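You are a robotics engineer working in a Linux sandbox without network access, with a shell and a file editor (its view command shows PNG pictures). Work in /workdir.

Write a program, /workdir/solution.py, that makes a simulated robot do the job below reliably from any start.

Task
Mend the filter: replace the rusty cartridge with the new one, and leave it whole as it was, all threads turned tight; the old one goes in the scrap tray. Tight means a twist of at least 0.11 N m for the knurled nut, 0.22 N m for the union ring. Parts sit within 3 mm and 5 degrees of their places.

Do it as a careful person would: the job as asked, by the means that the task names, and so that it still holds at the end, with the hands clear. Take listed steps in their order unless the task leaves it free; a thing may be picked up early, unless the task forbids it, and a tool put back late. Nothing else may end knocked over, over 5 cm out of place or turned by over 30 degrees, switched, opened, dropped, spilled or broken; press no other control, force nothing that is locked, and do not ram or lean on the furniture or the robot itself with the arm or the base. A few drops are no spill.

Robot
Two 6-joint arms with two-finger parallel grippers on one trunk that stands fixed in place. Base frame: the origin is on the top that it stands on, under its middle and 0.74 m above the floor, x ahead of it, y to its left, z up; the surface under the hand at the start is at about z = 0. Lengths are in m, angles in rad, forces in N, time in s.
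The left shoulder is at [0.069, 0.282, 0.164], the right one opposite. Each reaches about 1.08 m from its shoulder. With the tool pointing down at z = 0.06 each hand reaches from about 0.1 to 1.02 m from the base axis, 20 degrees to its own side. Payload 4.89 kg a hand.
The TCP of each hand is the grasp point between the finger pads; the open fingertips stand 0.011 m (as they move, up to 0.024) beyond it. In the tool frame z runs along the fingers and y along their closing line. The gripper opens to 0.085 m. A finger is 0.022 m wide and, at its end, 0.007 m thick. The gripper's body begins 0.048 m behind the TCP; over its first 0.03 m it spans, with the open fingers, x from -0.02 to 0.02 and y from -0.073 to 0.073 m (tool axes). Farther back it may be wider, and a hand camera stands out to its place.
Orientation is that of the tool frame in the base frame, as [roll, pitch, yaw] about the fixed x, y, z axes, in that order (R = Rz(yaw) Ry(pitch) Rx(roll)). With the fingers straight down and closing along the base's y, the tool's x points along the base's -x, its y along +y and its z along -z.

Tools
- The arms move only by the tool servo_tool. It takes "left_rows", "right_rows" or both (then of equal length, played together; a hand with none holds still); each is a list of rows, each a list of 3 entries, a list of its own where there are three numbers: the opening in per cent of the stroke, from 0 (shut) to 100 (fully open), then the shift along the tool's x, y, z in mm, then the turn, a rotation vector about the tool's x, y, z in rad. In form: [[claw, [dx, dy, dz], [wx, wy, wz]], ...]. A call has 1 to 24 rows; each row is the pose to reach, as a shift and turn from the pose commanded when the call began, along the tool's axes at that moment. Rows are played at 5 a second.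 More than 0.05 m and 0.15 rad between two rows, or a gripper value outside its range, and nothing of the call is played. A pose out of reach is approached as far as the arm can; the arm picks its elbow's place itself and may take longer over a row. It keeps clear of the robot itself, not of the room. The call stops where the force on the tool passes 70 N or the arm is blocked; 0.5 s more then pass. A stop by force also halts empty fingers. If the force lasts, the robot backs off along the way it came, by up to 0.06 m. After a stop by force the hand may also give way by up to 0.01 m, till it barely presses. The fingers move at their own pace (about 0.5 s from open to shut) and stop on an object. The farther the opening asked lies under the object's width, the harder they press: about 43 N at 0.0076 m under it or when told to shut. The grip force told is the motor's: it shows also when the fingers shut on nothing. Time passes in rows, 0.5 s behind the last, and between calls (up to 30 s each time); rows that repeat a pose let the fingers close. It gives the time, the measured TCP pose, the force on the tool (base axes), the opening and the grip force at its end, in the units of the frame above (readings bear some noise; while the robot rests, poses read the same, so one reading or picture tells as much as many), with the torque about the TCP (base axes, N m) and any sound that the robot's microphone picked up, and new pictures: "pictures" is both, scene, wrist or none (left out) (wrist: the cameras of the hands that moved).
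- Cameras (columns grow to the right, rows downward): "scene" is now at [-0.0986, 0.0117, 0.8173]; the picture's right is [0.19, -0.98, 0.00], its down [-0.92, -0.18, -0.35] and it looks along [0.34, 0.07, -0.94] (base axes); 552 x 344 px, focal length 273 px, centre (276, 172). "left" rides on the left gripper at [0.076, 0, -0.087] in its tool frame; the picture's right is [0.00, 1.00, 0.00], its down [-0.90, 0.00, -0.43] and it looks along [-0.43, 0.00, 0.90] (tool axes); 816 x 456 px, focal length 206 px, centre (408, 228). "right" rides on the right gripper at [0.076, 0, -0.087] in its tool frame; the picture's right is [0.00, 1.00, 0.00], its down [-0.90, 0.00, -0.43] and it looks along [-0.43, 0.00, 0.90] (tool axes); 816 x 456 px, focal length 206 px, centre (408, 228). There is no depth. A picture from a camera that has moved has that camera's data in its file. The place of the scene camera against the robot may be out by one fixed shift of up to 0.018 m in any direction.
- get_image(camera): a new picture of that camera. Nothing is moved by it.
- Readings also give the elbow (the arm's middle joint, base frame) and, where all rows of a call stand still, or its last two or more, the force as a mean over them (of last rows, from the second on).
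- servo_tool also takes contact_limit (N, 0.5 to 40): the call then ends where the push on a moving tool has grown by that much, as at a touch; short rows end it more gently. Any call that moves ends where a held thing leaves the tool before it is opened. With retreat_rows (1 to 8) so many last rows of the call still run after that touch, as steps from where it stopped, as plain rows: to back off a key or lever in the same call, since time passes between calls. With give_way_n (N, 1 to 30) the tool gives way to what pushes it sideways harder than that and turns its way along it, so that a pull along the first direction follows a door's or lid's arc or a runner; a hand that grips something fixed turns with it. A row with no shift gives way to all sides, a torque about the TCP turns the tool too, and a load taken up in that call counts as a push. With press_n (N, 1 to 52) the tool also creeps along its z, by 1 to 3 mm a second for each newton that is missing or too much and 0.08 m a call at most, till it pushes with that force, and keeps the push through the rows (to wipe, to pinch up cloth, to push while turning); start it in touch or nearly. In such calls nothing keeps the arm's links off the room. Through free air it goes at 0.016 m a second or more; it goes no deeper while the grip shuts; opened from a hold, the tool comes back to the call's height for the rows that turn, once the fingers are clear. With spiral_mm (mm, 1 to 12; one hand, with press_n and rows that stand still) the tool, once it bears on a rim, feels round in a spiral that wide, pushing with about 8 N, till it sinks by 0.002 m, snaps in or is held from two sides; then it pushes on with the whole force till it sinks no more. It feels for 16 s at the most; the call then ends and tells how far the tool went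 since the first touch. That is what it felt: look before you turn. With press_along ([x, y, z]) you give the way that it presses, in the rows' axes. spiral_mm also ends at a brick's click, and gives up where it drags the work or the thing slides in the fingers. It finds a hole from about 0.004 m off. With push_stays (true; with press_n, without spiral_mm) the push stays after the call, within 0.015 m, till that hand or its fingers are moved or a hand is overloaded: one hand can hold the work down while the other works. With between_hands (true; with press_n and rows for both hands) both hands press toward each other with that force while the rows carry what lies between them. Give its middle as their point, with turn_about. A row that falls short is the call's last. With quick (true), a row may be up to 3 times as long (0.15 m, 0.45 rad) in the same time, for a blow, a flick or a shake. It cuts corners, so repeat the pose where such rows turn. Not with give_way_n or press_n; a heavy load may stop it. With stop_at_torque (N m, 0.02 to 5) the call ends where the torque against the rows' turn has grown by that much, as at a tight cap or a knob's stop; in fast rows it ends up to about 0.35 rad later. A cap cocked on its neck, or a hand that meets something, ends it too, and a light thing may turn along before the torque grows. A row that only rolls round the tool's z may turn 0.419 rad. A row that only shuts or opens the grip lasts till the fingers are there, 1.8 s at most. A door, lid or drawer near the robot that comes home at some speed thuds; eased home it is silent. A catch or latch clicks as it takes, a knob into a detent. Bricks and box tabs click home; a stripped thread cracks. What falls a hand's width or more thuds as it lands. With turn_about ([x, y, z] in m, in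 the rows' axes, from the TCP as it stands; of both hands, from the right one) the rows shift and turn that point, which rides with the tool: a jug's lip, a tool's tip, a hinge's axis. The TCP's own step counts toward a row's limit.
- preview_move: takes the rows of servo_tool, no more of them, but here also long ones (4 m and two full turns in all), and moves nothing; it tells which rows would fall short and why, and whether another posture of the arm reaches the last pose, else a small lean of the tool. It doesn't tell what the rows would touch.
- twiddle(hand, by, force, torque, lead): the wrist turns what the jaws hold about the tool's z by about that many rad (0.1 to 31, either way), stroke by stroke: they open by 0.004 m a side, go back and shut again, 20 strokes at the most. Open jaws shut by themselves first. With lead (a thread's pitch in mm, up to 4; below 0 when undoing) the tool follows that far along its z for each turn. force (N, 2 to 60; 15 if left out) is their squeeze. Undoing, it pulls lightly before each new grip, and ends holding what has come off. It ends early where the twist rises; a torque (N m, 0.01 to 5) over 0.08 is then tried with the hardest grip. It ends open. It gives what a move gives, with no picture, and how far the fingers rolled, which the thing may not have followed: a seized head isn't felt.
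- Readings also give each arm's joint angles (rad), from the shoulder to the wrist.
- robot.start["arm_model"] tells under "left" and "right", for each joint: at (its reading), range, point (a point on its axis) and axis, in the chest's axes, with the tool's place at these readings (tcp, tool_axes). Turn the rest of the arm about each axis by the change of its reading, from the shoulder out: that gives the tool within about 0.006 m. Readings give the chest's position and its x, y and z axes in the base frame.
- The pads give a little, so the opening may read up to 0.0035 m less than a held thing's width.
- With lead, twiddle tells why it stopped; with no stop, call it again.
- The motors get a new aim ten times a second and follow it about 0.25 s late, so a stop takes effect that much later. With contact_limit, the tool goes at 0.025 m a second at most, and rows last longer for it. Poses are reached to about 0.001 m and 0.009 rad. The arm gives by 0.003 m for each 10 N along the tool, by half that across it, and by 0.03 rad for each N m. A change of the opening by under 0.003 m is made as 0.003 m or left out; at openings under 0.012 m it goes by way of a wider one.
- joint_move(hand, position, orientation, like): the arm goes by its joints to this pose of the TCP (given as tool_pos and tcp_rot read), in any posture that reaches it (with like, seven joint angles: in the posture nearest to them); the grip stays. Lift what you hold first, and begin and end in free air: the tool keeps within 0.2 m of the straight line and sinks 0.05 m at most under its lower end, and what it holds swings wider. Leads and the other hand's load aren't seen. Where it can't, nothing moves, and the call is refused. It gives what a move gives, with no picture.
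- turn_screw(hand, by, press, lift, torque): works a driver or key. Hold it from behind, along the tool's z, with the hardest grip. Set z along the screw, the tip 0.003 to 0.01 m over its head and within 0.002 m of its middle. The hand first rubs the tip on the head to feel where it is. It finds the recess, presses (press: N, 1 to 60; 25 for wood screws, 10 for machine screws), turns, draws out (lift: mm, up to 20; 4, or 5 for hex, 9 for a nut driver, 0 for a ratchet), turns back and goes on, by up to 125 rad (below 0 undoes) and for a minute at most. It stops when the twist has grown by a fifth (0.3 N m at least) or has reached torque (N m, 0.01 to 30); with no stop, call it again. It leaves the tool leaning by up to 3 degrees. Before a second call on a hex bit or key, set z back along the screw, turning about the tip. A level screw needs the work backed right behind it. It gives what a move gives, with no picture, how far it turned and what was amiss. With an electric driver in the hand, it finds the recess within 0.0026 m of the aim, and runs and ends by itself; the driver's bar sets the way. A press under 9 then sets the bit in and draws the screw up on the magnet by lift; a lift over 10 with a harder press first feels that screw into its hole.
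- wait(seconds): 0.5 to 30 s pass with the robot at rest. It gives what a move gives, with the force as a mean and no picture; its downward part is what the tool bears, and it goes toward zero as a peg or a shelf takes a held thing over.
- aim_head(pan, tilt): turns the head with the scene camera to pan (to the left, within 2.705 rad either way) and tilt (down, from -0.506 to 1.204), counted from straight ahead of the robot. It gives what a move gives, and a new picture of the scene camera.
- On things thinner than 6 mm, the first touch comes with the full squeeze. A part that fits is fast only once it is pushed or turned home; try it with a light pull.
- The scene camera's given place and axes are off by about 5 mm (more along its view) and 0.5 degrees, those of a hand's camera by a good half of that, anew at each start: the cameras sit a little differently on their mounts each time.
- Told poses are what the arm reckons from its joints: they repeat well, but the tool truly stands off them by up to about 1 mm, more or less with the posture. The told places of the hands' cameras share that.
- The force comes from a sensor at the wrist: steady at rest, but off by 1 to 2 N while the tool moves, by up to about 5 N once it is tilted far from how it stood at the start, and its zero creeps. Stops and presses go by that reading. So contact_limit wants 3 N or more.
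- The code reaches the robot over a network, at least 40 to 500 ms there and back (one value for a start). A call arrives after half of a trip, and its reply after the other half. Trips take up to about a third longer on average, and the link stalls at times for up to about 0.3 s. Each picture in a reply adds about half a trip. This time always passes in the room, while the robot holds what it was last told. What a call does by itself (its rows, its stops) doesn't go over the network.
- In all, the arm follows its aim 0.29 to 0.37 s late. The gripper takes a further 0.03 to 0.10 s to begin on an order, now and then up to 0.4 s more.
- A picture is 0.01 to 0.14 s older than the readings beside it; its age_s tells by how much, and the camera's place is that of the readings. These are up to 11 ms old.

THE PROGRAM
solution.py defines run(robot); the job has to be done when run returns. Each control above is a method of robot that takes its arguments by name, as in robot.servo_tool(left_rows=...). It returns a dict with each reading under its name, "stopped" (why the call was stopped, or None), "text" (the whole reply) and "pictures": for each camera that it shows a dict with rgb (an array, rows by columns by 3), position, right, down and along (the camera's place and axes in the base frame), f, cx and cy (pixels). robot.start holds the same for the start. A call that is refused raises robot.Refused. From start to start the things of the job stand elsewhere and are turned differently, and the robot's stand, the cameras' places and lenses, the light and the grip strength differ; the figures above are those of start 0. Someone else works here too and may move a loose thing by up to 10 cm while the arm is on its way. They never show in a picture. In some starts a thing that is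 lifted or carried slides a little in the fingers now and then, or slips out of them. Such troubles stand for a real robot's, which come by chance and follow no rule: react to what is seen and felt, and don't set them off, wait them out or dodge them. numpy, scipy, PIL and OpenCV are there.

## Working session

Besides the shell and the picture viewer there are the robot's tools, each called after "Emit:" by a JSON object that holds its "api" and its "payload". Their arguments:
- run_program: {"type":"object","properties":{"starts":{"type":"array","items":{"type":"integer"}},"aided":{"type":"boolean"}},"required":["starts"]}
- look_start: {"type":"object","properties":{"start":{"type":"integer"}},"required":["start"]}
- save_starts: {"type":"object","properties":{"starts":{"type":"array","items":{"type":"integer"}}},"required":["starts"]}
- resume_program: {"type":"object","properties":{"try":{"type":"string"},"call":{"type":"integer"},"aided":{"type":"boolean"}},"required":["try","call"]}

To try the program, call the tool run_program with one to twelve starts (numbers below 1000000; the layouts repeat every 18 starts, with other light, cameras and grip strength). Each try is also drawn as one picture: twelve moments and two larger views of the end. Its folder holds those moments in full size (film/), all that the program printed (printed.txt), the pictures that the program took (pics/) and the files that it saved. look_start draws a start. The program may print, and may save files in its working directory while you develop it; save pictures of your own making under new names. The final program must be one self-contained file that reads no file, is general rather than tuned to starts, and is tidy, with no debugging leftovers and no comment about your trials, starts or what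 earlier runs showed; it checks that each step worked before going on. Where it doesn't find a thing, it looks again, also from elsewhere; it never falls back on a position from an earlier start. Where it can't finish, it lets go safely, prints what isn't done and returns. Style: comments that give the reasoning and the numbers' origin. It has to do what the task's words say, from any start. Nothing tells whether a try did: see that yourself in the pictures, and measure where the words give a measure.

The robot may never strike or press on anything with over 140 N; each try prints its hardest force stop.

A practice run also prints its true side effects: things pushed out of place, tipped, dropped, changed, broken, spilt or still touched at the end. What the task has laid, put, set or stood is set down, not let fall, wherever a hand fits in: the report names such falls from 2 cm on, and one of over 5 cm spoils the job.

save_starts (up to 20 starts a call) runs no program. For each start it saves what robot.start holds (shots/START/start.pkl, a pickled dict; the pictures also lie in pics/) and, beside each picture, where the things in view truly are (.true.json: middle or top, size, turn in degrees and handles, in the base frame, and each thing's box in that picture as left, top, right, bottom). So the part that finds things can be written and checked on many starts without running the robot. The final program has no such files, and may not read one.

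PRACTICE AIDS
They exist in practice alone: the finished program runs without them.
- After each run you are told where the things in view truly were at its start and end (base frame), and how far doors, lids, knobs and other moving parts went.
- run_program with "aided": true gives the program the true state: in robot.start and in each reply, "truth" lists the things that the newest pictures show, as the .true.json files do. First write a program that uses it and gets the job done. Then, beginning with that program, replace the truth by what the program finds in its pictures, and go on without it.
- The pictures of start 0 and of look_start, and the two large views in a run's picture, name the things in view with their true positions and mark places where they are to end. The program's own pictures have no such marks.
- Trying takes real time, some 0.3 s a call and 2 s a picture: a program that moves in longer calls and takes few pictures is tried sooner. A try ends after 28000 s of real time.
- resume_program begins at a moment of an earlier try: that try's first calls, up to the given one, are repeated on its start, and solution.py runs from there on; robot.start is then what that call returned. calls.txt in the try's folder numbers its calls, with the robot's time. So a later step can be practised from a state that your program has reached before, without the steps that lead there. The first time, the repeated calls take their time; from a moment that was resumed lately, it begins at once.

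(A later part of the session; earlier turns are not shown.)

Emit:
{"api": "run_program", "payload": {"starts": [108,109,110,111,112,113,114,115,116,117,118,119]}}

```text
start 108: the program ran to its end; ended at 751 s after 335 calls; force stops 0; side effects: none; picture: runs/032_start108/film.png
truly, at the start (base frame, m): new cartridge middle [0.227, -0.025, 0.038], turned -11.0 degrees; end disc middle [0.19, 0.15, 0.15], turned -90.0 degrees; filter bowl middle [0.19, 0.15, 0.122], turned -90.0 degrees; knurled nut middle [0.19, 0.15, 0.161], turned -90.0 degrees; union ring middle [0.19, 0.15, 0.065], turned -90.0 degrees; rusty cartridge middle [0.19, 0.15, 0.109], turned -90.0 degrees; scrap tray top [0.21, -0.18, 0.004], turned -90.0 degrees; leaflet middle [0.436, 0.163, 0.133], turned -87.0 degrees
truly, at the end (base frame, m): new cartridge middle [0.19, 0.149, 0.108], turned -18.0 degrees; end disc middle [0.19, 0.15, 0.15], turned -90.0 degrees; filter bowl middle [0.19, 0.15, 0.122], turned -90.0 degrees; knurled nut middle [0.19, 0.15, 0.161], turned 29.0 degrees; union ring middle [0.19, 0.15, 0.065], turned -71.0 degrees; rusty cartridge middle [0.213, -0.178, 0.042], turned -81.0 degrees; scrap tray top [0.21, -0.18, 0.004], turned -90.0 degrees; scrap tray middle [0.21, -0.18, 0.013], turned -90.0 degrees; leaflet middle [0.436, 0.163, 0.133], turned -87.0 degrees
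Done: park the left arm.
Done: find the things on the table.
Done: take off the bowl.
Done: take off the knurled nut.
Done: take off the end disc.
Done: take off the rusty cartridge.
Done: fit the new cartridge.
Done: fit the end disc.
The knurled nut stands a twist of 0.21 N m.
Done: fit the knurled nut.
The union ring stands a twist of 0.66 N m.
Done: fit the bowl.
Done: see that the rusty cartridge is in the tray.

start 109: the program ran to its end; ended at 856 s after 360 calls; force stops 0; side effects: none; picture: runs/032_start109/film.png
truly, at the start (base frame, m): new cartridge middle [0.139, -0.001, 0.038], turned -95.0 degrees; end disc middle [0.19, 0.15, 0.15], turned -90.0 degrees; filter bowl middle [0.19, 0.15, 0.122], turned -90.0 degrees; knurled nut middle [0.19, 0.15, 0.161], turned -90.0 degrees; union ring middle [0.19, 0.15, 0.065], turned -90.0 degrees; rusty cartridge middle [0.19, 0.15, 0.109], turned -90.0 degrees; scrap tray top [0.259, 0.018, 0.004], turned 23.0 degrees; leaflet middle [0.497, 0.169, 0.133], turned -88.0 degrees
truly, at the end (base frame, m): new cartridge middle [0.19, 0.15, 0.108], turned -170.0 degrees; end disc middle [0.19, 0.15, 0.15], turned -89.0 degrees; filter bowl middle [0.19, 0.15, 0.122], turned -89.0 degrees; knurled nut middle [0.19, 0.15, 0.161], turned 21.0 degrees; union ring middle [0.19, 0.15, 0.065], turned -37.0 degrees; rusty cartridge middle [0.295, 0.011, 0.042], turned -86.0 degrees; scrap tray top [0.259, 0.018, 0.004], turned 23.0 degrees; scrap tray middle [0.259, 0.018, 0.013], turned 23.0 degrees; leaflet middle [0.497, 0.169, 0.133], turned -88.0 degrees
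Done: park the left arm.
Done: find the things on the table.
Done: take off the bowl.
Done: take off the knurled nut.
Done: take off the end disc.
Done: take off the rusty cartridge.
Done: fit the new cartridge.
Done: fit the end disc.
The knurled nut stands a twist of 0.19 N m.
Done: fit the knurled nut.
The union ring stands a twist of 0.30 N m.
The union ring stands a twist of 0.65 N m.
Done: fit the bowl.
Done: see that the rusty cartridge is in the tray.

start 110: the program ran to its end; ended at 781 s after 355 calls; force stops 0; side effects: none; picture: runs/032_start110/film.png
truly, at the start (base frame, m): new cartridge middle [0.285, 0.224, 0.038], turned -146.0 degrees; end disc middle [0.19, 0.15, 0.15], turned -90.0 degrees; filter bowl middle [0.19, 0.15, 0.122], turned -90.0 degrees; knurled nut middle [0.19, 0.15, 0.161], turned -90.0 degrees; union ring middle [0.19, 0.15, 0.065], turned -90.0 degrees; rusty cartridge middle [0.19, 0.15, 0.109], turned -90.0 degrees; scrap tray top [0.166, -0.11, 0.004], turned -48.0 degrees; leaflet middle [0.494, 0.088, 0.133], turned -87.0 degrees
truly, at the end (base frame, m): new cartridge middle [0.189, 0.15, 0.108], turned -152.0 degrees; end disc middle [0.19, 0.15, 0.15], turned -90.0 degrees; filter bowl middle [0.19, 0.15, 0.122], turned -89.0 degrees; knurled nut middle [0.19, 0.15, 0.161], turned 21.0 degrees; union ring middle [0.19, 0.15, 0.065], turned -49.0 degrees; rusty cartridge middle [0.167, -0.108, 0.042], turned -85.0 degrees; scrap tray top [0.166, -0.11, 0.004], turned -48.0 degrees; scrap tray middle [0.166, -0.11, 0.013], turned -48.0 degrees; leaflet middle [0.494, 0.088, 0.133], turned -87.0 degrees
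Done: park the left arm.
Done: find the things on the table.
Done: take off the bowl.
Done: take off the knurled nut.
Done: take off the end disc.
Done: take off the rusty cartridge.
Done: fit the new cartridge.
Done: fit the end disc.
Setback: the knurled nut is not where it was.
The knurled nut stands a twist of 0.18 N m.
Done: fit the knurled nut.
The union ring stands a twist of 0.54 N m.
Done: fit the bowl.
Done: see that the rusty cartridge is in the tray.

start 111: the program ran to its end; ended at 706 s after 353 calls; force stops 0; side effects: none; picture: runs/032_start111/film.png
truly, at the start (base frame, m): new cartridge middle [0.277, -0.047, 0.038], turned -71.0 degrees; end disc middle [0.19, 0.15, 0.15], turned -90.0 degrees; filter bowl middle [0.19, 0.15, 0.122], turned -90.0 degrees; knurled nut middle [0.19, 0.15, 0.161], turned -90.0 degrees; union ring middle [0.19, 0.15, 0.065], turned -90.0 degrees; rusty cartridge middle [0.19, 0.15, 0.109], turned -90.0 degrees; scrap tray top [0.21, -0.18, 0.004], turned -90.0 degrees; leaflet middle [0.409, 0.265, 0.133], turned -109.0 degrees
truly, at the end (base frame, m): new cartridge middle [0.19, 0.15, 0.108], turned -72.0 degrees; end disc middle [0.19, 0.15, 0.15], turned -70.0 degrees; filter bowl middle [0.19, 0.15, 0.122], turned -87.0 degrees; knurled nut middle [0.19, 0.15, 0.161], turned -17.0 degrees; union ring middle [0.19, 0.15, 0.065], turned -67.0 degrees; rusty cartridge middle [0.21, -0.179, 0.042], turned -73.0 degrees; scrap tray top [0.21, -0.18, 0.004], turned -90.0 degrees; scrap tray middle [0.21, -0.18, 0.013], turned -90.0 degrees
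Done: park the left arm.
Done: find the things on the table.
Done: take off the bowl.
Done: take off the knurled nut.
Done: take off the end disc.
Done: take off the rusty cartridge.
Done: fit the new cartridge.
Done: fit the end disc.
The knurled nut stands a twist of 0.24 N m.
Done: fit the knurled nut.
The union ring stands a twist of 0.53 N m.
Done: fit the bowl.
Done: see that the rusty cartridge is in the tray.

start 112: the program ran to its end; ended at 778 s after 377 calls; force stops 0; side effects: none; picture: runs/032_start112/film.png
truly, at the start (base frame, m): new cartridge middle [0.257, 0.015, 0.038], turned -138.0 degrees; end disc middle [0.19, 0.1, 0.15], turned -90.0 degrees; filter bowl middle [0.19, 0.1, 0.122], turned -90.0 degrees; knurled nut middle [0.19, 0.1, 0.161], turned -90.0 degrees; union ring middle [0.19, 0.1, 0.065], turned -90.0 degrees; rusty cartridge middle [0.19, 0.1, 0.109], turned -90.0 degrees; scrap tray top [0.137, -0.104, 0.004], turned 2.0 degrees; leaflet middle [0.412, 0.178, 0.133], turned -85.0 degrees
truly, at the end (base frame, m): new cartridge middle [0.19, 0.099, 0.108], turned -136.0 degrees; end disc middle [0.19, 0.1, 0.15], turned -91.0 degrees; filter bowl middle [0.19, 0.1, 0.122], turned -95.0 degrees; knurled nut middle [0.19, 0.1, 0.161], turned 26.0 degrees; union ring middle [0.19, 0.1, 0.065], turned 2.0 degrees; rusty cartridge middle [0.137, -0.104, 0.042], turned -108.0 degrees; scrap tray top [0.137, -0.104, 0.004], turned 2.0 degrees; scrap tray middle [0.137, -0.104, 0.013], turned 2.0 degrees; leaflet middle [0.412, 0.178, 0.133], turned -85.0 degrees
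Done: park the left arm.
Done: find the things on the table.
Setback: the bowl does not come off.
Done: take off the bowl.
Done: take off the knurled nut.
Done: take off the end disc.
Done: take off the rusty cartridge.
Done: fit the new cartridge.
Done: fit the end disc.
The knurled nut stands a twist of 0.23 N m.
Done: fit the knurled nut.
The union ring stands a twist of 0.51 N m.
Done: fit the bowl.
Done: see that the rusty cartridge is in the tray.

start 113: the program ran to its end; ended at 709 s after 363 calls; force stops 0; side effects: none; picture: runs/032_start113/film.png
truly, at the start (base frame, m): new cartridge middle [0.054, -0.092, 0.038], turned 110.0 degrees; end disc middle [0.19, 0.05, 0.15], turned -90.0 degrees; filter bowl middle [0.19, 0.05, 0.122], turned -90.0 degrees; knurled nut middle [0.19, 0.05, 0.161], turned -90.0 degrees; union ring middle [0.19, 0.05, 0.065], turned -90.0 degrees; rusty cartridge middle [0.19, 0.05, 0.109], turned -90.0 degrees; scrap tray top [0.21, -0.28, 0.004], turned -90.0 degrees; leaflet middle [0.506, 0.078, 0.133], turned -75.0 degrees
truly, at the end (base frame, m): new cartridge middle [0.189, 0.05, 0.108], turned 111.0 degrees; end disc middle [0.19, 0.05, 0.15], turned -76.0 degrees; filter bowl middle [0.19, 0.05, 0.122], turned -90.0 degrees; knurled nut middle [0.19, 0.05, 0.161], turned 28.0 degrees; union ring middle [0.19, 0.05, 0.065], turned -49.0 degrees; rusty cartridge middle [0.238, -0.276, 0.042], turned -91.0 degrees; scrap tray top [0.21, -0.28, 0.004], turned -90.0 degrees; scrap tray middle [0.21, -0.28, 0.013], turned -90.0 degrees; leaflet middle [0.506, 0.078, 0.133], turned -75.0 degrees
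Done: park the left arm.
Done: find the things on the table.
Done: take off the bowl.
Done: take off the knurled nut.
Done: take off the end disc.
Done: take off the rusty cartridge.
Done: fit the new cartridge.
Done: fit the end disc.
Setback: the knurled nut has slipped from the fingers.
The knurled nut stands a twist of 0.18 N m.
Done: fit the knurled nut.
The union ring stands a twist of 0.51 N m.
Done: fit the bowl.
Done: see that the rusty cartridge is in the tray.

start 114: the program ran to its end; ended at 748 s after 397 calls; force stops 0; side effects: none; picture: runs/032_start114/film.png
truly, at the start (base frame, m): new cartridge middle [0.196, -0.003, 0.038], turned -21.0 degrees; end disc middle [0.19, 0.15, 0.15], turned -90.0 degrees; filter bowl middle [0.19, 0.15, 0.122], turned -90.0 degrees; knurled nut middle [0.19, 0.15, 0.161], turned -90.0 degrees; union ring middle [0.19, 0.15, 0.065], turned -90.0 degrees; rusty cartridge middle [0.19, 0.15, 0.109], turned -90.0 degrees; scrap tray top [0.165, -0.129, 0.004], turned 158.0 degrees; leaflet middle [0.479, 0.144, 0.133], turned -71.0 degrees
truly, at the end (base frame, m): new cartridge middle [0.19, 0.149, 0.108], turned -11.0 degrees; end disc middle [0.19, 0.149, 0.15], turned -89.0 degrees; filter bowl middle [0.19, 0.15, 0.122], turned -90.0 degrees; knurled nut middle [0.19, 0.15, 0.161], turned 30.0 degrees; union ring middle [0.19, 0.15, 0.065], turned -88.0 degrees; rusty cartridge middle [0.169, -0.126, 0.042], turned -87.0 degrees; scrap tray top [0.165, -0.129, 0.004], turned 158.0 degrees; scrap tray middle [0.165, -0.129, 0.013], turned 158.0 degrees; leaflet middle [0.479, 0.144, 0.133], turned -71.0 degrees
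Done: park the left arm.
Done: find the things on the table.
Done: take off the bowl.
Done: take off the knurled nut.
Done: take off the end disc.
Done: take off the rusty cartridge.
Done: fit the new cartridge.
Done: fit the end disc.
The knurled nut stands a twist of 0.10 N m.
The knurled nut stands a twist of 0.20 N m.
Done: fit the knurled nut.
The union ring stands a twist of 0.72 N m.
Done: fit the bowl.
Done: see that the rusty cartridge is in the tray.

start 115: the program ran to its end; ended at 748 s after 365 calls; force stops 0; side effects: none; picture: runs/032_start115/film.png
truly, at the start (base frame, m): new cartridge middle [0.121, 0.226, 0.038], turned -33.0 degrees; end disc middle [0.09, 0.15, 0.15], turned -90.0 degrees; filter bowl middle [0.09, 0.15, 0.122], turned -90.0 degrees; knurled nut middle [0.09, 0.15, 0.161], turned -90.0 degrees; union ring middle [0.09, 0.15, 0.065], turned -90.0 degrees; rusty cartridge middle [0.09, 0.15, 0.109], turned -90.0 degrees; scrap tray top [0.153, -0.035, 0.004], turned -167.0 degrees; leaflet middle [0.397, 0.116, 0.133], turned -90.0 degrees; scrap tray middle [0.153, -0.035, 0.013], turned -167.0 degrees
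truly, at the end (base frame, m): new cartridge middle [0.09, 0.149, 0.108], turned 33.0 degrees; end disc middle [0.09, 0.151, 0.15], turned -91.0 degrees; filter bowl middle [0.09, 0.15, 0.122], turned -91.0 degrees; knurled nut middle [0.09, 0.15, 0.161], turned -56.0 degrees; union ring middle [0.09, 0.15, 0.065], turned -60.0 degrees; rusty cartridge middle [0.154, -0.032, 0.042], turned -75.0 degrees; scrap tray top [0.153, -0.035, 0.004], turned -167.0 degrees; scrap tray middle [0.153, -0.035, 0.013], turned -167.0 degrees; leaflet middle [0.397, 0.116, 0.133], turned -90.0 degrees
Done: park the left arm.
Done: find the things on the table.
Done: take off the bowl.
Done: take off the knurled nut.
Done: take off the end disc.
Done: take off the rusty cartridge.
Done: fit the new cartridge.
Done: fit the end disc.
The knurled nut stands a twist of 0.29 N m.
Done: fit the knurled nut.
The union ring stands a twist of 0.48 N m.
Done: fit the bowl.
Done: see that the rusty cartridge is in the tray.

start 116: the program ran to its end; ended at 705 s after 337 calls; force stops 0; side effects: none; picture: runs/032_start116/film.png
truly, at the start (base frame, m): new cartridge middle [0.292, 0.162, 0.038], turned 134.0 degrees; end disc middle [0.19, 0.15, 0.15], turned -90.0 degrees; filter bowl middle [0.19, 0.15, 0.122], turned -90.0 degrees; knurled nut middle [0.19, 0.15, 0.161], turned -90.0 degrees; union ring middle [0.19, 0.15, 0.065], turned -90.0 degrees; rusty cartridge middle [0.19, 0.15, 0.109], turned -90.0 degrees; scrap tray top [0.21, -0.18, 0.004], turned -90.0 degrees; leaflet middle [0.48, 0.231, 0.133], turned -88.0 degrees
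truly, at the end (base frame, m): new cartridge middle [0.19, 0.149, 0.108], turned 131.0 degrees; end disc middle [0.191, 0.15, 0.15], turned -123.0 degrees; filter bowl middle [0.19, 0.15, 0.122], turned -90.0 degrees; knurled nut middle [0.19, 0.15, 0.161], turned -31.0 degrees; union ring middle [0.19, 0.15, 0.065], turned -60.0 degrees; rusty cartridge middle [0.209, -0.179, 0.042], turned -91.0 degrees; scrap tray top [0.21, -0.18, 0.004], turned -90.0 degrees; scrap tray middle [0.21, -0.18, 0.013], turned -90.0 degrees
Done: park the left arm.
Done: find the things on the table.
Done: take off the bowl.
Done: take off the knurled nut.
Done: take off the end disc.
Done: take off the rusty cartridge.
Done: fit the new cartridge.
Done: fit the end disc.
The knurled nut stands a twist of 0.19 N m.
Done: fit the knurled nut.
The union ring stands a twist of 0.50 N m.
Done: fit the bowl.
Done: see that the rusty cartridge is in the tray.

start 117: the program ran to its end; ended at 890 s after 438 calls; force stops 0; side effects: none; picture: runs/032_start117/film.png
truly, at the start (base frame, m): new cartridge middle [0.256, 0.18, 0.038], turned 127.0 degrees; end disc middle [0.19, 0.15, 0.15], turned -90.0 degrees; filter bowl middle [0.19, 0.15, 0.122], turned -90.0 degrees; knurled nut middle [0.19, 0.15, 0.161], turned -90.0 degrees; union ring middle [0.19, 0.15, 0.065], turned -90.0 degrees; rusty cartridge middle [0.19, 0.15, 0.109], turned -90.0 degrees; scrap tray top [0.21, -0.18, 0.004], turned -90.0 degrees; leaflet middle [0.488, 0.229, 0.133], turned -98.0 degrees
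truly, at the end (base frame, m): new cartridge middle [0.19, 0.15, 0.108], turned 8.0 degrees; end disc middle [0.19, 0.15, 0.15], turned 10.0 degrees; filter bowl middle [0.19, 0.15, 0.122], turned -89.0 degrees; knurled nut middle [0.19, 0.15, 0.161], turned 20.0 degrees; union ring middle [0.19, 0.15, 0.065], turned -93.0 degrees; rusty cartridge middle [0.213, -0.181, 0.042], turned -80.0 degrees; scrap tray top [0.21, -0.18, 0.004], turned -90.0 degrees; scrap tray middle [0.21, -0.18, 0.013], turned -90.0 degrees
Done: park the left arm.
Done: find the things on the table.
Done: take off the bowl.
Done: take off the knurled nut.
Done: take off the end disc.
Done: take off the rusty cartridge.
Setback: the new cartridge has slipped from the fingers.
Done: fit the new cartridge.
Done: fit the end disc.
The knurled nut stands a twist of 0.20 N m.
Done: fit the knurled nut.
The union ring stands a twist of 0.45 N m.
Done: fit the bowl.
Done: see that the rusty cartridge is in the tray.

start 118: the program ran to its end; ended at 742 s after 357 calls; force stops 0; side effects: none; picture: runs/032_start118/film.png
truly, at the start (base frame, m): new cartridge middle [0.118, 0.159, 0.038], turned -134.0 degrees; end disc middle [0.19, 0.15, 0.15], turned -90.0 degrees; filter bowl middle [0.19, 0.15, 0.122], turned -90.0 degrees; knurled nut middle [0.19, 0.15, 0.161], turned -90.0 degrees; union ring middle [0.19, 0.15, 0.065], turned -90.0 degrees; rusty cartridge middle [0.19, 0.15, 0.109], turned -90.0 degrees; scrap tray top [0.21, -0.18, 0.004], turned -90.0 degrees; leaflet middle [0.453, 0.219, 0.133], turned -93.0 degrees
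truly, at the end (base frame, m): new cartridge middle [0.19, 0.15, 0.108], turned -64.0 degrees; end disc middle [0.19, 0.15, 0.15], turned -73.0 degrees; filter bowl middle [0.19, 0.15, 0.122], turned -90.0 degrees; knurled nut middle [0.19, 0.15, 0.161], turned 21.0 degrees; union ring middle [0.19, 0.15, 0.065], turned -34.0 degrees; rusty cartridge middle [0.209, -0.177, 0.042], turned -90.0 degrees; scrap tray top [0.21, -0.18, 0.004], turned -90.0 degrees; scrap tray middle [0.21, -0.18, 0.013], turned -90.0 degrees; leaflet middle [0.453, 0.219, 0.133], turned -93.0 degrees
Done: park the left arm.
Done: find the things on the table.
Done: take off the bowl.
Done: take off the knurled nut.
Done: take off the end disc.
Done: take off the rusty cartridge.
Done: fit the new cartridge.
Done: fit the end disc.
The knurled nut stands a twist of 0.20 N m.
Done: fit the knurled nut.
The union ring stands a twist of 0.66 N m.
Done: fit the bowl.
Done: see that the rusty cartridge is in the tray.

start 119: the program ran to its end; ended at 725 s after 341 calls; force stops 0; side effects: none; picture: runs/032_start119/film.png
truly, at the start (base frame, m): new cartridge middle [0.067, -0.095, 0.038], turned -63.0 degrees; end disc middle [0.19, 0.05, 0.15], turned -90.0 degrees; filter bowl middle [0.19, 0.05, 0.122], turned -90.0 degrees; knurled nut middle [0.19, 0.05, 0.161], turned -90.0 degrees; union ring middle [0.19, 0.05, 0.065], turned -90.0 degrees; rusty cartridge middle [0.19, 0.05, 0.109], turned -90.0 degrees; scrap tray top [0.21, -0.28, 0.004], turned -90.0 degrees; leaflet middle [0.441, -0.028, 0.133], turned -74.0 degrees
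truly, at the end (base frame, m): new cartridge middle [0.19, 0.049, 0.108], turned -57.0 degrees; end disc middle [0.19, 0.05, 0.15], turned -91.0 degrees; filter bowl middle [0.19, 0.05, 0.122], turned -90.0 degrees; knurled nut middle [0.19, 0.05, 0.161], turned -12.0 degrees; union ring middle [0.19, 0.05, 0.065], turned -77.0 degrees; rusty cartridge middle [0.234, -0.276, 0.042], turned -91.0 degrees; scrap tray top [0.21, -0.28, 0.004], turned -90.0 degrees; leaflet middle [0.441, -0.028, 0.133], turned -74.0 degrees; scrap tray middle [0.21, -0.28, 0.013], turned -90.0 degrees
Done: park the left arm.
Done: find the things on the table.
Done: take off the bowl.
Done: take off the knurled nut.
Done: take off the end disc.
Done: take off the rusty cartridge.
Done: fit the new cartridge.
Done: fit the end disc.
The knurled nut stands a twist of 0.20 N m.
Done: fit the knurled nut.
The union ring stands a twist of 0.68 N m.
Done: fit the bowl.
Done: see that the rusty cartridge is in the tray.
```

View /workdir/runs/032_start117/film.png

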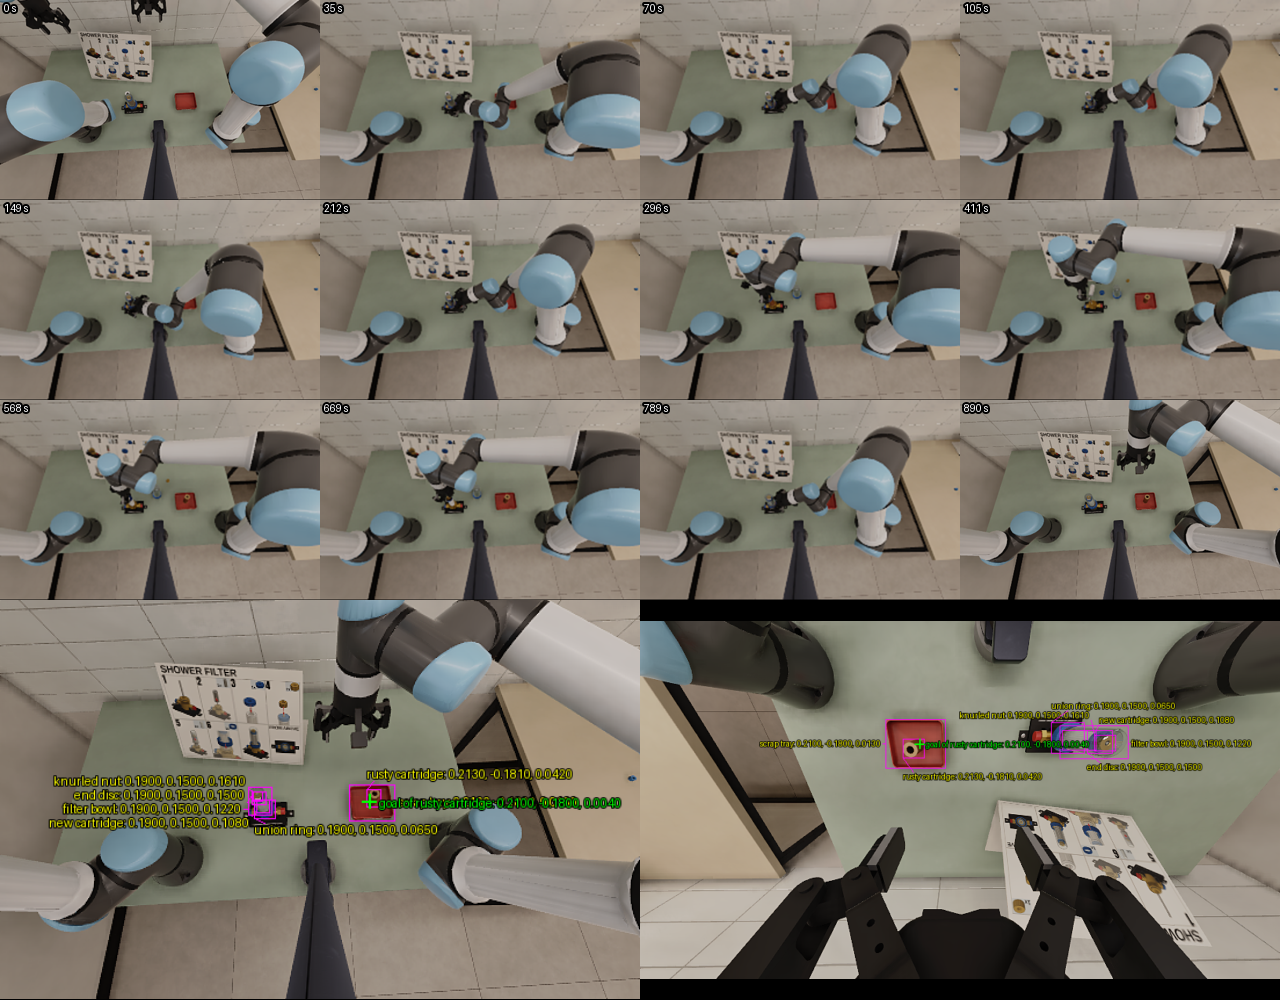

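```bash
cd /workdir && ls runs/032_start112 runs/032_start112/film | head -30 && grep -n "" runs/032_start112/calls.txt | sed -n '100,104p' | cut -c1-200
```

```text
runs/032_start112:
calls.txt
film
film.png
pics
printed.txt
solution.py

runs/032_start112/film:
00_0s.png
01_34s.png
02_62s.png
03_101s.png
04_127s.png
05_182s.png
06_230s.png
07_326s.png
08_409s.png
09_570s.png
10_668s.png
11_778s.png
100:100 205.9 s servo_tool
101:101 208.1 s servo_tool
102:102 213.7 s servo_tool
103:103 216.9 s servo_tool
104:104 218.2 s servo_tool
```

Emit:
{"api": "run_program", "payload": {"starts": [120,121,122,123,124,125,1207,2349,3554,4721,5900,7081]}}

```text
start 120: the program ran to its end; ended at 823 s after 355 calls; force stops 0; side effects: none; picture: runs/033_start120/film.png
truly, at the start (base frame, m): new cartridge middle [0.048, 0.163, 0.038], turned -155.0 degrees; end disc middle [0.19, 0.15, 0.15], turned -90.0 degrees; filter bowl middle [0.19, 0.15, 0.122], turned -90.0 degrees; knurled nut middle [0.19, 0.15, 0.161], turned -90.0 degrees; union ring middle [0.19, 0.15, 0.065], turned -90.0 degrees; rusty cartridge middle [0.19, 0.15, 0.109], turned -90.0 degrees; scrap tray top [0.169, -0.105, 0.004], turned 91.0 degrees; leaflet middle [0.447, 0.17, 0.133], turned -106.0 degrees
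truly, at the end (base frame, m): new cartridge middle [0.191, 0.15, 0.108], turned -159.0 degrees; end disc middle [0.191, 0.15, 0.15], turned -90.0 degrees; filter bowl middle [0.19, 0.15, 0.122], turned -85.0 degrees; knurled nut middle [0.19, 0.15, 0.161], turned -14.0 degrees; union ring middle [0.19, 0.15, 0.065], turned -63.0 degrees; rusty cartridge middle [0.173, -0.107, 0.042], turned -85.0 degrees; scrap tray top [0.169, -0.105, 0.004], turned 91.0 degrees; scrap tray middle [0.169, -0.105, 0.013], turned 91.0 degrees; leaflet middle [0.447, 0.17, 0.133], turned -106.0 degrees
Done: park the left arm.
Done: find the things on the table.
Done: take off the bowl.
Done: take off the knurled nut.
Done: take off the end disc.
Done: take off the rusty cartridge.
Done: fit the new cartridge.
Done: fit the end disc.
The knurled nut stands a twist of 0.21 N m.
Done: fit the knurled nut.
Setback: the bowl has slid too far in the fingers.
The union ring stands a twist of 0.56 N m.
Done: fit the bowl.
Done: see that the rusty cartridge is in the tray.

start 121: the program ran to its end; ended at 762 s after 341 calls; force stops 0; side effects: none; picture: runs/033_start121/film.png
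truly, at the start (base frame, m): new cartridge middle [0.216, -0.094, 0.038], turned 38.0 degrees; end disc middle [0.19, 0.1, 0.15], turned -90.0 degrees; filter bowl middle [0.19, 0.1, 0.122], turned -90.0 degrees; knurled nut middle [0.19, 0.1, 0.161], turned -90.0 degrees; union ring middle [0.19, 0.1, 0.065], turned -90.0 degrees; rusty cartridge middle [0.19, 0.1, 0.109], turned -90.0 degrees; scrap tray top [0.21, -0.23, 0.004], turned -90.0 degrees; leaflet middle [0.434, 0.057, 0.133], turned -106.0 degrees
truly, at the end (base frame, m): new cartridge middle [0.191, 0.1, 0.108], turned 47.0 degrees; end disc middle [0.191, 0.1, 0.15], turned -101.0 degrees; filter bowl middle [0.19, 0.1, 0.122], turned -90.0 degrees; knurled nut middle [0.19, 0.1, 0.161], turned 19.0 degrees; union ring middle [0.19, 0.1, 0.065], turned -67.0 degrees; rusty cartridge middle [0.213, -0.224, 0.042], turned -99.0 degrees; scrap tray top [0.21, -0.23, 0.004], turned -90.0 degrees; leaflet middle [0.434, 0.057, 0.133], turned -106.0 degrees; scrap tray middle [0.21, -0.23, 0.013], turned -90.0 degrees
Done: park the left arm.
Done: find the things on the table.
Done: take off the bowl.
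Done: take off the knurled nut.
Done: take off the end disc.
Done: take off the rusty cartridge.
Done: fit the new cartridge.
Done: fit the end disc.
The knurled nut stands a twist of 0.22 N m.
Done: fit the knurled nut.
The union ring stands a twist of 0.52 N m.
Done: fit the bowl.
Done: see that the rusty cartridge is in the tray.

start 122: the program ran to its end; ended at 713 s after 334 calls; force stops 0; side effects: none; picture: runs/033_start122/film.png
truly, at the start (base frame, m): new cartridge middle [0.283, -0.035, 0.038], turned -104.0 degrees; end disc middle [0.19, 0.15, 0.15], turned -90.0 degrees; filter bowl middle [0.19, 0.15, 0.122], turned -90.0 degrees; knurled nut middle [0.19, 0.15, 0.161], turned -90.0 degrees; union ring middle [0.19, 0.15, 0.065], turned -90.0 degrees; rusty cartridge middle [0.19, 0.15, 0.109], turned -90.0 degrees; scrap tray top [0.21, -0.18, 0.004], turned -90.0 degrees; leaflet middle [0.457, 0.263, 0.133], turned -102.0 degrees
truly, at the end (base frame, m): new cartridge middle [0.19, 0.149, 0.108], turned -106.0 degrees; end disc middle [0.189, 0.15, 0.15], turned -89.0 degrees; filter bowl middle [0.19, 0.15, 0.122], turned -90.0 degrees; knurled nut middle [0.19, 0.15, 0.161], turned 31.0 degrees; union ring middle [0.19, 0.15, 0.065], turned -53.0 degrees; rusty cartridge middle [0.207, -0.18, 0.042], turned -80.0 degrees; scrap tray top [0.21, -0.18, 0.004], turned -90.0 degrees; scrap tray middle [0.21, -0.18, 0.013], turned -90.0 degrees
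Done: park the left arm.
Done: find the things on the table.
Done: take off the bowl.
Done: take off the knurled nut.
Done: take off the end disc.
Done: take off the rusty cartridge.
Done: fit the new cartridge.
Done: fit the end disc.
The knurled nut stands a twist of 0.22 N m.
Done: fit the knurled nut.
The union ring stands a twist of 0.45 N m.
Done: fit the bowl.
Done: see that the rusty cartridge is in the tray.

start 123: the program ran to its end; ended at 709 s after 338 calls; force stops 0; side effects: none; picture: runs/033_start123/film.png
truly, at the start (base frame, m): new cartridge middle [0.078, 0.138, 0.038], turned -15.0 degrees; end disc middle [0.19, 0.15, 0.15], turned -90.0 degrees; filter bowl middle [0.19, 0.15, 0.122], turned -90.0 degrees; knurled nut middle [0.19, 0.15, 0.161], turned -90.0 degrees; union ring middle [0.19, 0.15, 0.065], turned -90.0 degrees; rusty cartridge middle [0.19, 0.15, 0.109], turned -90.0 degrees; scrap tray top [0.246, 0.006, 0.004], turned 5.0 degrees; leaflet middle [0.489, 0.049, 0.133], turned -83.0 degrees; scrap tray middle [0.246, 0.006, 0.013], turned 5.0 degrees
truly, at the end (base frame, m): new cartridge middle [0.19, 0.149, 0.108], turned -24.0 degrees; end disc middle [0.19, 0.15, 0.15], turned -90.0 degrees; filter bowl middle [0.19, 0.15, 0.122], turned -90.0 degrees; knurled nut middle [0.19, 0.15, 0.161], turned 22.0 degrees; union ring middle [0.19, 0.15, 0.065], turned -62.0 degrees; rusty cartridge middle [0.252, -0.02, 0.042], turned -85.0 degrees; scrap tray top [0.246, 0.006, 0.004], turned 5.0 degrees; scrap tray middle [0.246, 0.006, 0.013], turned 5.0 degrees; leaflet middle [0.489, 0.049, 0.133], turned -83.0 degrees
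Done: park the left arm.
Done: find the things on the table.
Done: take off the bowl.
Done: take off the knurled nut.
Done: take off the end disc.
Done: take off the rusty cartridge.
Done: fit the new cartridge.
Done: fit the end disc.
The knurled nut stands a twist of 0.22 N m.
Done: fit the knurled nut.
The union ring stands a twist of 0.56 N m.
Done: fit the bowl.
Done: see that the rusty cartridge is in the tray.

start 124: the program ran to its end; ended at 667 s after 354 calls; force stops 0; side effects: none; picture: runs/033_start124/film.png
truly, at the start (base frame, m): new cartridge middle [0.078, 0.067, 0.038], turned 69.0 degrees; end disc middle [0.14, 0.15, 0.15], turned -90.0 degrees; filter bowl middle [0.14, 0.15, 0.122], turned -90.0 degrees; knurled nut middle [0.14, 0.15, 0.161], turned -90.0 degrees; union ring middle [0.14, 0.15, 0.065], turned -90.0 degrees; rusty cartridge middle [0.14, 0.15, 0.109], turned -90.0 degrees; scrap tray top [0.13, -0.077, 0.004], turned 83.0 degrees; leaflet middle [0.395, 0.267, 0.133], turned -69.0 degrees; scrap tray middle [0.13, -0.077, 0.013], turned 83.0 degrees
truly, at the end (base frame, m): new cartridge middle [0.14, 0.149, 0.108], turned 55.0 degrees; end disc middle [0.14, 0.15, 0.15], turned -106.0 degrees; filter bowl middle [0.14, 0.15, 0.122], turned -90.0 degrees; knurled nut middle [0.14, 0.15, 0.161], turned -14.0 degrees; union ring middle [0.14, 0.15, 0.065], turned -47.0 degrees; rusty cartridge middle [0.129, -0.078, 0.042], turned -92.0 degrees; scrap tray top [0.13, -0.077, 0.004], turned 83.0 degrees; scrap tray middle [0.13, -0.077, 0.013], turned 83.0 degrees
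Done: park the left arm.
Done: find the things on the table.
Done: take off the bowl.
Done: take off the knurled nut.
Done: take off the end disc.
Done: take off the rusty cartridge.
Done: fit the new cartridge.
Setback: the end disc is not where it was.
Done: fit the end disc.
The knurled nut stands a twist of 0.20 N m.
Done: fit the knurled nut.
The union ring stands a twist of 0.48 N m.
Done: fit the bowl.
Done: see that the rusty cartridge is in the tray.

start 125: the program ran to its end; ended at 732 s after 365 calls; force stops 0; side effects: none; picture: runs/033_start125/film.png
truly, at the start (base frame, m): new cartridge middle [0.282, 0.066, 0.038], turned -97.0 degrees; end disc middle [0.19, 0.1, 0.15], turned -90.0 degrees; filter bowl middle [0.19, 0.1, 0.122], turned -90.0 degrees; knurled nut middle [0.19, 0.1, 0.161], turned -90.0 degrees; union ring middle [0.19, 0.1, 0.065], turned -90.0 degrees; rusty cartridge middle [0.19, 0.1, 0.109], turned -90.0 degrees; scrap tray top [0.25, -0.086, 0.004], turned -122.0 degrees; leaflet middle [0.494, 0.059, 0.133], turned -86.0 degrees; scrap tray middle [0.25, -0.086, 0.013], turned -122.0 degrees
truly, at the end (base frame, m): new cartridge middle [0.19, 0.1, 0.108], turned -100.0 degrees; end disc middle [0.19, 0.1, 0.15], turned -90.0 degrees; filter bowl middle [0.19, 0.1, 0.122], turned -91.0 degrees; knurled nut middle [0.19, 0.1, 0.161], turned 66.0 degrees; union ring middle [0.19, 0.1, 0.065], turned -86.0 degrees; rusty cartridge middle [0.25, -0.084, 0.042], turned -90.0 degrees; scrap tray top [0.25, -0.086, 0.004], turned -122.0 degrees; scrap tray middle [0.25, -0.086, 0.013], turned -122.0 degrees; leaflet middle [0.494, 0.059, 0.133], turned -86.0 degrees
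Done: park the left arm.
Done: find the things on the table.
Done: take off the bowl.
Done: take off the knurled nut.
Done: take off the end disc.
Done: take off the rusty cartridge.
Done: fit the new cartridge.
Done: fit the end disc.
The knurled nut stands a twist of 0.20 N m.
Done: fit the knurled nut.
The union ring stands a twist of 0.62 N m.
Done: fit the bowl.
Done: see that the rusty cartridge is in the tray.

start 1207: the program ran to its end; ended at 702 s after 336 calls; force stops 0; side effects: none; picture: runs/033_start1207/film.png
truly, at the start (base frame, m): new cartridge middle [0.139, -0.001, 0.038], turned -95.0 degrees; end disc middle [0.19, 0.15, 0.15], turned -90.0 degrees; filter bowl middle [0.19, 0.15, 0.122], turned -90.0 degrees; knurled nut middle [0.19, 0.15, 0.161], turned -90.0 degrees; union ring middle [0.19, 0.15, 0.065], turned -90.0 degrees; rusty cartridge middle [0.19, 0.15, 0.109], turned -90.0 degrees; scrap tray top [0.259, 0.018, 0.004], turned 23.0 degrees; leaflet middle [0.497, 0.169, 0.133], turned -88.0 degrees; scrap tray middle [0.259, 0.018, 0.013], turned 23.0 degrees
truly, at the end (base frame, m): new cartridge middle [0.19, 0.15, 0.108], turned -153.0 degrees; end disc middle [0.19, 0.15, 0.15], turned -82.0 degrees; filter bowl middle [0.19, 0.15, 0.122], turned -89.0 degrees; knurled nut middle [0.19, 0.15, 0.161], turned 20.0 degrees; union ring middle [0.19, 0.15, 0.065], turned -67.0 degrees; rusty cartridge middle [0.271, -0.007, 0.042], turned -86.0 degrees; scrap tray top [0.259, 0.018, 0.004], turned 23.0 degrees; scrap tray middle [0.259, 0.018, 0.013], turned 23.0 degrees; leaflet middle [0.497, 0.169, 0.133], turned -88.0 degrees
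Done: park the left arm.
Done: find the things on the table.
Done: take off the bowl.
Done: take off the knurled nut.
Done: take off the end disc.
Done: take off the rusty cartridge.
Done: fit the new cartridge.
Done: fit the end disc.
The knurled nut stands a twist of 0.20 N m.
Done: fit the knurled nut.
The union ring stands a twist of 0.47 N m.
Done: fit the bowl.
Done: see that the rusty cartridge is in the tray.

start 2349: the program ran to its end; ended at 757 s after 397 calls; force stops 0; side effects: none; picture: runs/033_start2349/film.png
truly, at the start (base frame, m): new cartridge middle [0.256, 0.18, 0.038], turned 127.0 degrees; end disc middle [0.19, 0.15, 0.15], turned -90.0 degrees; filter bowl middle [0.19, 0.15, 0.122], turned -90.0 degrees; knurled nut middle [0.19, 0.15, 0.161], turned -90.0 degrees; union ring middle [0.19, 0.15, 0.065], turned -90.0 degrees; rusty cartridge middle [0.19, 0.15, 0.109], turned -90.0 degrees; scrap tray top [0.21, -0.18, 0.004], turned -90.0 degrees; leaflet middle [0.488, 0.229, 0.133], turned -98.0 degrees
truly, at the end (base frame, m): new cartridge middle [0.189, 0.15, 0.108], turned 96.0 degrees; end disc middle [0.19, 0.15, 0.15], turned -78.0 degrees; filter bowl middle [0.19, 0.15, 0.122], turned -89.0 degrees; knurled nut middle [0.19, 0.15, 0.161], turned 21.0 degrees; union ring middle [0.19, 0.15, 0.065], turned -68.0 degrees; rusty cartridge middle [0.207, -0.175, 0.042], turned -90.0 degrees; scrap tray top [0.21, -0.18, 0.004], turned -90.0 degrees; scrap tray middle [0.21, -0.18, 0.013], turned -90.0 degrees
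Done: park the left arm.
Done: find the things on the table.
Done: take off the bowl.
Done: take off the knurled nut.
Done: take off the end disc.
Done: take off the rusty cartridge.
Done: fit the new cartridge.
Done: fit the end disc.
The knurled nut stands a twist of 0.20 N m.
Done: fit the knurled nut.
The union ring stands a twist of 0.43 N m.
Done: fit the bowl.
Done: see that the rusty cartridge is in the tray.

start 3554: the program ran to its end; ended at 823 s after 356 calls; force stops 0; side effects: none; picture: runs/033_start3554/film.png
truly, at the start (base frame, m): new cartridge middle [0.292, 0.163, 0.038], turned 134.0 degrees; end disc middle [0.19, 0.15, 0.15], turned -90.0 degrees; filter bowl middle [0.19, 0.15, 0.122], turned -90.0 degrees; knurled nut middle [0.19, 0.15, 0.161], turned -90.0 degrees; union ring middle [0.19, 0.15, 0.065], turned -90.0 degrees; rusty cartridge middle [0.19, 0.15, 0.109], turned -90.0 degrees; scrap tray top [0.21, -0.18, 0.004], turned -90.0 degrees; leaflet middle [0.48, 0.231, 0.133], turned -88.0 degrees; scrap tray middle [0.21, -0.18, 0.013], turned -90.0 degrees
truly, at the end (base frame, m): new cartridge middle [0.19, 0.15, 0.108], turned 131.0 degrees; end disc middle [0.19, 0.15, 0.15], turned -90.0 degrees; filter bowl middle [0.19, 0.15, 0.122], turned -90.0 degrees; knurled nut middle [0.19, 0.15, 0.161], turned -7.0 degrees; union ring middle [0.19, 0.15, 0.065], turned -50.0 degrees; rusty cartridge middle [0.212, -0.172, 0.042], turned -90.0 degrees; scrap tray top [0.21, -0.18, 0.004], turned -90.0 degrees; scrap tray middle [0.21, -0.18, 0.013], turned -90.0 degrees
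Done: park the left arm.
Done: find the things on the table.
Done: take off the bowl.
Done: take off the knurled nut.
Done: take off the end disc.
Done: take off the rusty cartridge.
Done: fit the new cartridge.
Done: fit the end disc.
The knurled nut stands a twist of 0.27 N m.
Done: fit the knurled nut.
The union ring stands a twist of 0.52 N m.
Done: fit the bowl.
Done: see that the rusty cartridge is in the tray.

start 4721: the program ran to its end; ended at 763 s after 352 calls; force stops 0; side effects: none; picture: runs/033_start4721/film.png
truly, at the start (base frame, m): new cartridge middle [0.054, -0.092, 0.038], turned 110.0 degrees; end disc middle [0.19, 0.05, 0.15], turned -90.0 degrees; filter bowl middle [0.19, 0.05, 0.122], turned -90.0 degrees; knurled nut middle [0.19, 0.05, 0.161], turned -90.0 degrees; union ring middle [0.19, 0.05, 0.065], turned -90.0 degrees; rusty cartridge middle [0.19, 0.05, 0.109], turned -90.0 degrees; scrap tray top [0.21, -0.28, 0.004], turned -90.0 degrees; leaflet middle [0.505, 0.078, 0.133], turned -75.0 degrees
truly, at the end (base frame, m): new cartridge middle [0.19, 0.049, 0.108], turned 103.0 degrees; end disc middle [0.19, 0.05, 0.15], turned -90.0 degrees; filter bowl middle [0.19, 0.05, 0.122], turned -91.0 degrees; knurled nut middle [0.19, 0.05, 0.161], turned -60.0 degrees; union ring middle [0.19, 0.05, 0.065], turned -55.0 degrees; rusty cartridge middle [0.232, -0.27, 0.042], turned -89.0 degrees; scrap tray top [0.21, -0.28, 0.004], turned -90.0 degrees; scrap tray middle [0.21, -0.28, 0.013], turned -90.0 degrees; leaflet middle [0.505, 0.078, 0.133], turned -75.0 degrees
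Done: park the left arm.
Done: find the things on the table.
Done: take off the bowl.
Done: take off the knurled nut.
Done: take off the end disc.
Done: take off the rusty cartridge.
Done: fit the new cartridge.
Done: fit the end disc.
The knurled nut stands a twist of 0.19 N m.
Done: fit the knurled nut.
The union ring stands a twist of 0.60 N m.
Done: fit the bowl.
Done: see that the rusty cartridge is in the tray.

start 5900: the program ran to its end; ended at 706 s after 339 calls; force stops 0; side effects: none; picture: runs/033_start5900/film.png
truly, at the start (base frame, m): new cartridge middle [0.283, -0.035, 0.038], turned -104.0 degrees; end disc middle [0.19, 0.15, 0.15], turned -90.0 degrees; filter bowl middle [0.19, 0.15, 0.122], turned -90.0 degrees; knurled nut middle [0.19, 0.15, 0.161], turned -90.0 degrees; union ring middle [0.19, 0.15, 0.065], turned -90.0 degrees; rusty cartridge middle [0.19, 0.15, 0.109], turned -90.0 degrees; scrap tray top [0.21, -0.18, 0.004], turned -90.0 degrees; leaflet middle [0.457, 0.263, 0.133], turned -102.0 degrees
truly, at the end (base frame, m): new cartridge middle [0.191, 0.15, 0.109], turned -104.0 degrees; end disc middle [0.19, 0.15, 0.15], turned -89.0 degrees; filter bowl middle [0.191, 0.15, 0.122], turned -90.0 degrees; knurled nut middle [0.19, 0.15, 0.161], turned 22.0 degrees; union ring middle [0.19, 0.15, 0.065], turned -72.0 degrees; rusty cartridge middle [0.211, -0.182, 0.042], turned -80.0 degrees; scrap tray top [0.21, -0.18, 0.004], turned -90.0 degrees; scrap tray middle [0.21, -0.18, 0.013], turned -90.0 degrees
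Done: park the left arm.
Done: find the things on the table.
Done: take off the bowl.
Done: take off the knurled nut.
Done: take off the end disc.
Done: take off the rusty cartridge.
Done: fit the new cartridge.
Done: fit the end disc.
The knurled nut stands a twist of 0.17 N m.
Done: fit the knurled nut.
The union ring stands a twist of 0.77 N m.
Done: fit the bowl.
Done: see that the rusty cartridge is in the tray.

start 7081: the program ran to its end; ended at 822 s after 389 calls; force stops 0; side effects: none; picture: runs/033_start7081/film.png
truly, at the start (base frame, m): new cartridge middle [0.121, 0.226, 0.038], turned -33.0 degrees; end disc middle [0.09, 0.15, 0.15], turned -90.0 degrees; filter bowl middle [0.09, 0.15, 0.122], turned -90.0 degrees; knurled nut middle [0.09, 0.15, 0.161], turned -90.0 degrees; union ring middle [0.09, 0.15, 0.065], turned -90.0 degrees; rusty cartridge middle [0.09, 0.15, 0.109], turned -90.0 degrees; scrap tray top [0.153, -0.035, 0.004], turned -167.0 degrees; leaflet middle [0.397, 0.117, 0.133], turned -90.0 degrees
truly, at the end (base frame, m): new cartridge middle [0.09, 0.149, 0.108], turned -162.0 degrees; end disc middle [0.09, 0.15, 0.15], turned -93.0 degrees; filter bowl middle [0.09, 0.15, 0.122], turned -91.0 degrees; knurled nut middle [0.09, 0.15, 0.161], turned -3.0 degrees; union ring middle [0.09, 0.15, 0.065], turned -51.0 degrees; rusty cartridge middle [0.151, -0.035, 0.042], turned -68.0 degrees; scrap tray top [0.153, -0.035, 0.004], turned -167.0 degrees; scrap tray middle [0.153, -0.035, 0.013], turned -167.0 degrees; leaflet middle [0.397, 0.117, 0.133], turned -90.0 degrees
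Done: park the left arm.
Done: find the things on the table.
Done: take off the bowl.
Done: take off the knurled nut.
Done: take off the end disc.
Done: take off the rusty cartridge.
Done: fit the new cartridge.
Done: fit the end disc.
The knurled nut stands a twist of 0.08 N m.
The knurled nut stands a twist of 0.20 N m.
Done: fit the knurled nut.
The union ring stands a twist of 0.61 N m.
Done: fit the bowl.
Done: see that the rusty cartridge is in the tray.
```

View /workdir/runs/033_start120/film.png

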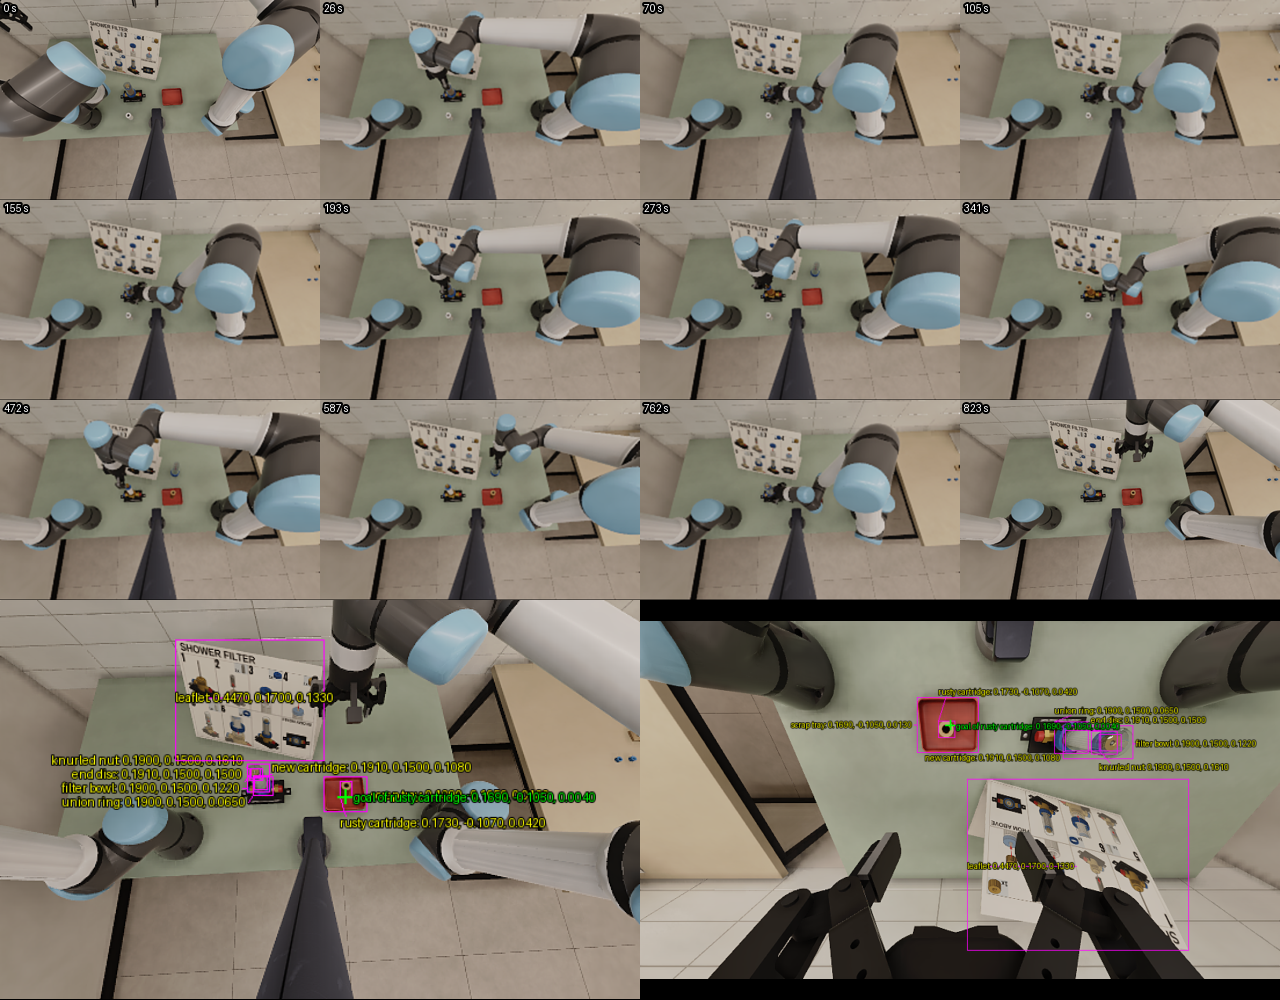

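```bash
cd /workdir && cmp solution.py runs/033_start7081/solution.py && cmp solution.py runs/032_start108/solution.py && echo "same file as tested" && grep -c -i "shim\|truth\|pickle\|open(" solution.py; cat runs/03[23]_start*/printed.txt | grep -c "Done: see that"; grep -H "Setback\|Giving" runs/03[23]_start*/printed.txt | sed 's/.*_start//; s/.printed.txt//'; for k in "knurled nut" "union ring"; do for f in runs/03[23]_start*/printed.txt; do grep "The $k stands" $f | tail -1; done | awk '{print $8}' | sort -n | sed -n '1p;$p' | tr '\n' ' '; echo "$k"; done; tail -22 solution.py
```

```text
same file as tested
0
24
110:Setback: the knurled nut is not where it was.
112:Setback: the bowl does not come off.
113:Setback: the knurled nut has slipped from the fingers.
117:Setback: the new cartridge has slipped from the fingers.
120:Setback: the bowl has slid too far in the fingers.
124:Setback: the end disc is not where it was.
0.17 0.29 knurled nut
0.43 0.77 union ring
                    self.lower(np.zeros(3))
        self.held, self.load = None, []
        self.withdraw()


def run(robot):
    job = Job(robot)
    steps = [('park the left arm', job.park_left_arm), ('find the things on the table', job.survey)]
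    steps += [(f'take off the {part.name}', job.remove, part) for part in (BOWL, NUT, DISC, OLD)]
    steps += [(f'fit the {part.name}', job.install, part) for part in (NEW, DISC, NUT, BOWL)]
    steps += [('see that the rusty cartridge is in the tray', job.finish)]
    for index, (text, *step) in enumerate(steps):
        try:
            job.attempt(*step)
        except Stuck as reason:
            print(f'Giving up: {reason}. Not done: ' + '; '.join(left[0] for left in steps[index:]) + '.')
            try:
                job.let_go()
            except Setback as trouble:
                print(f'The hand could not be taken clear: {trouble}.')
            return
        print(f'Done: {text}.')
```

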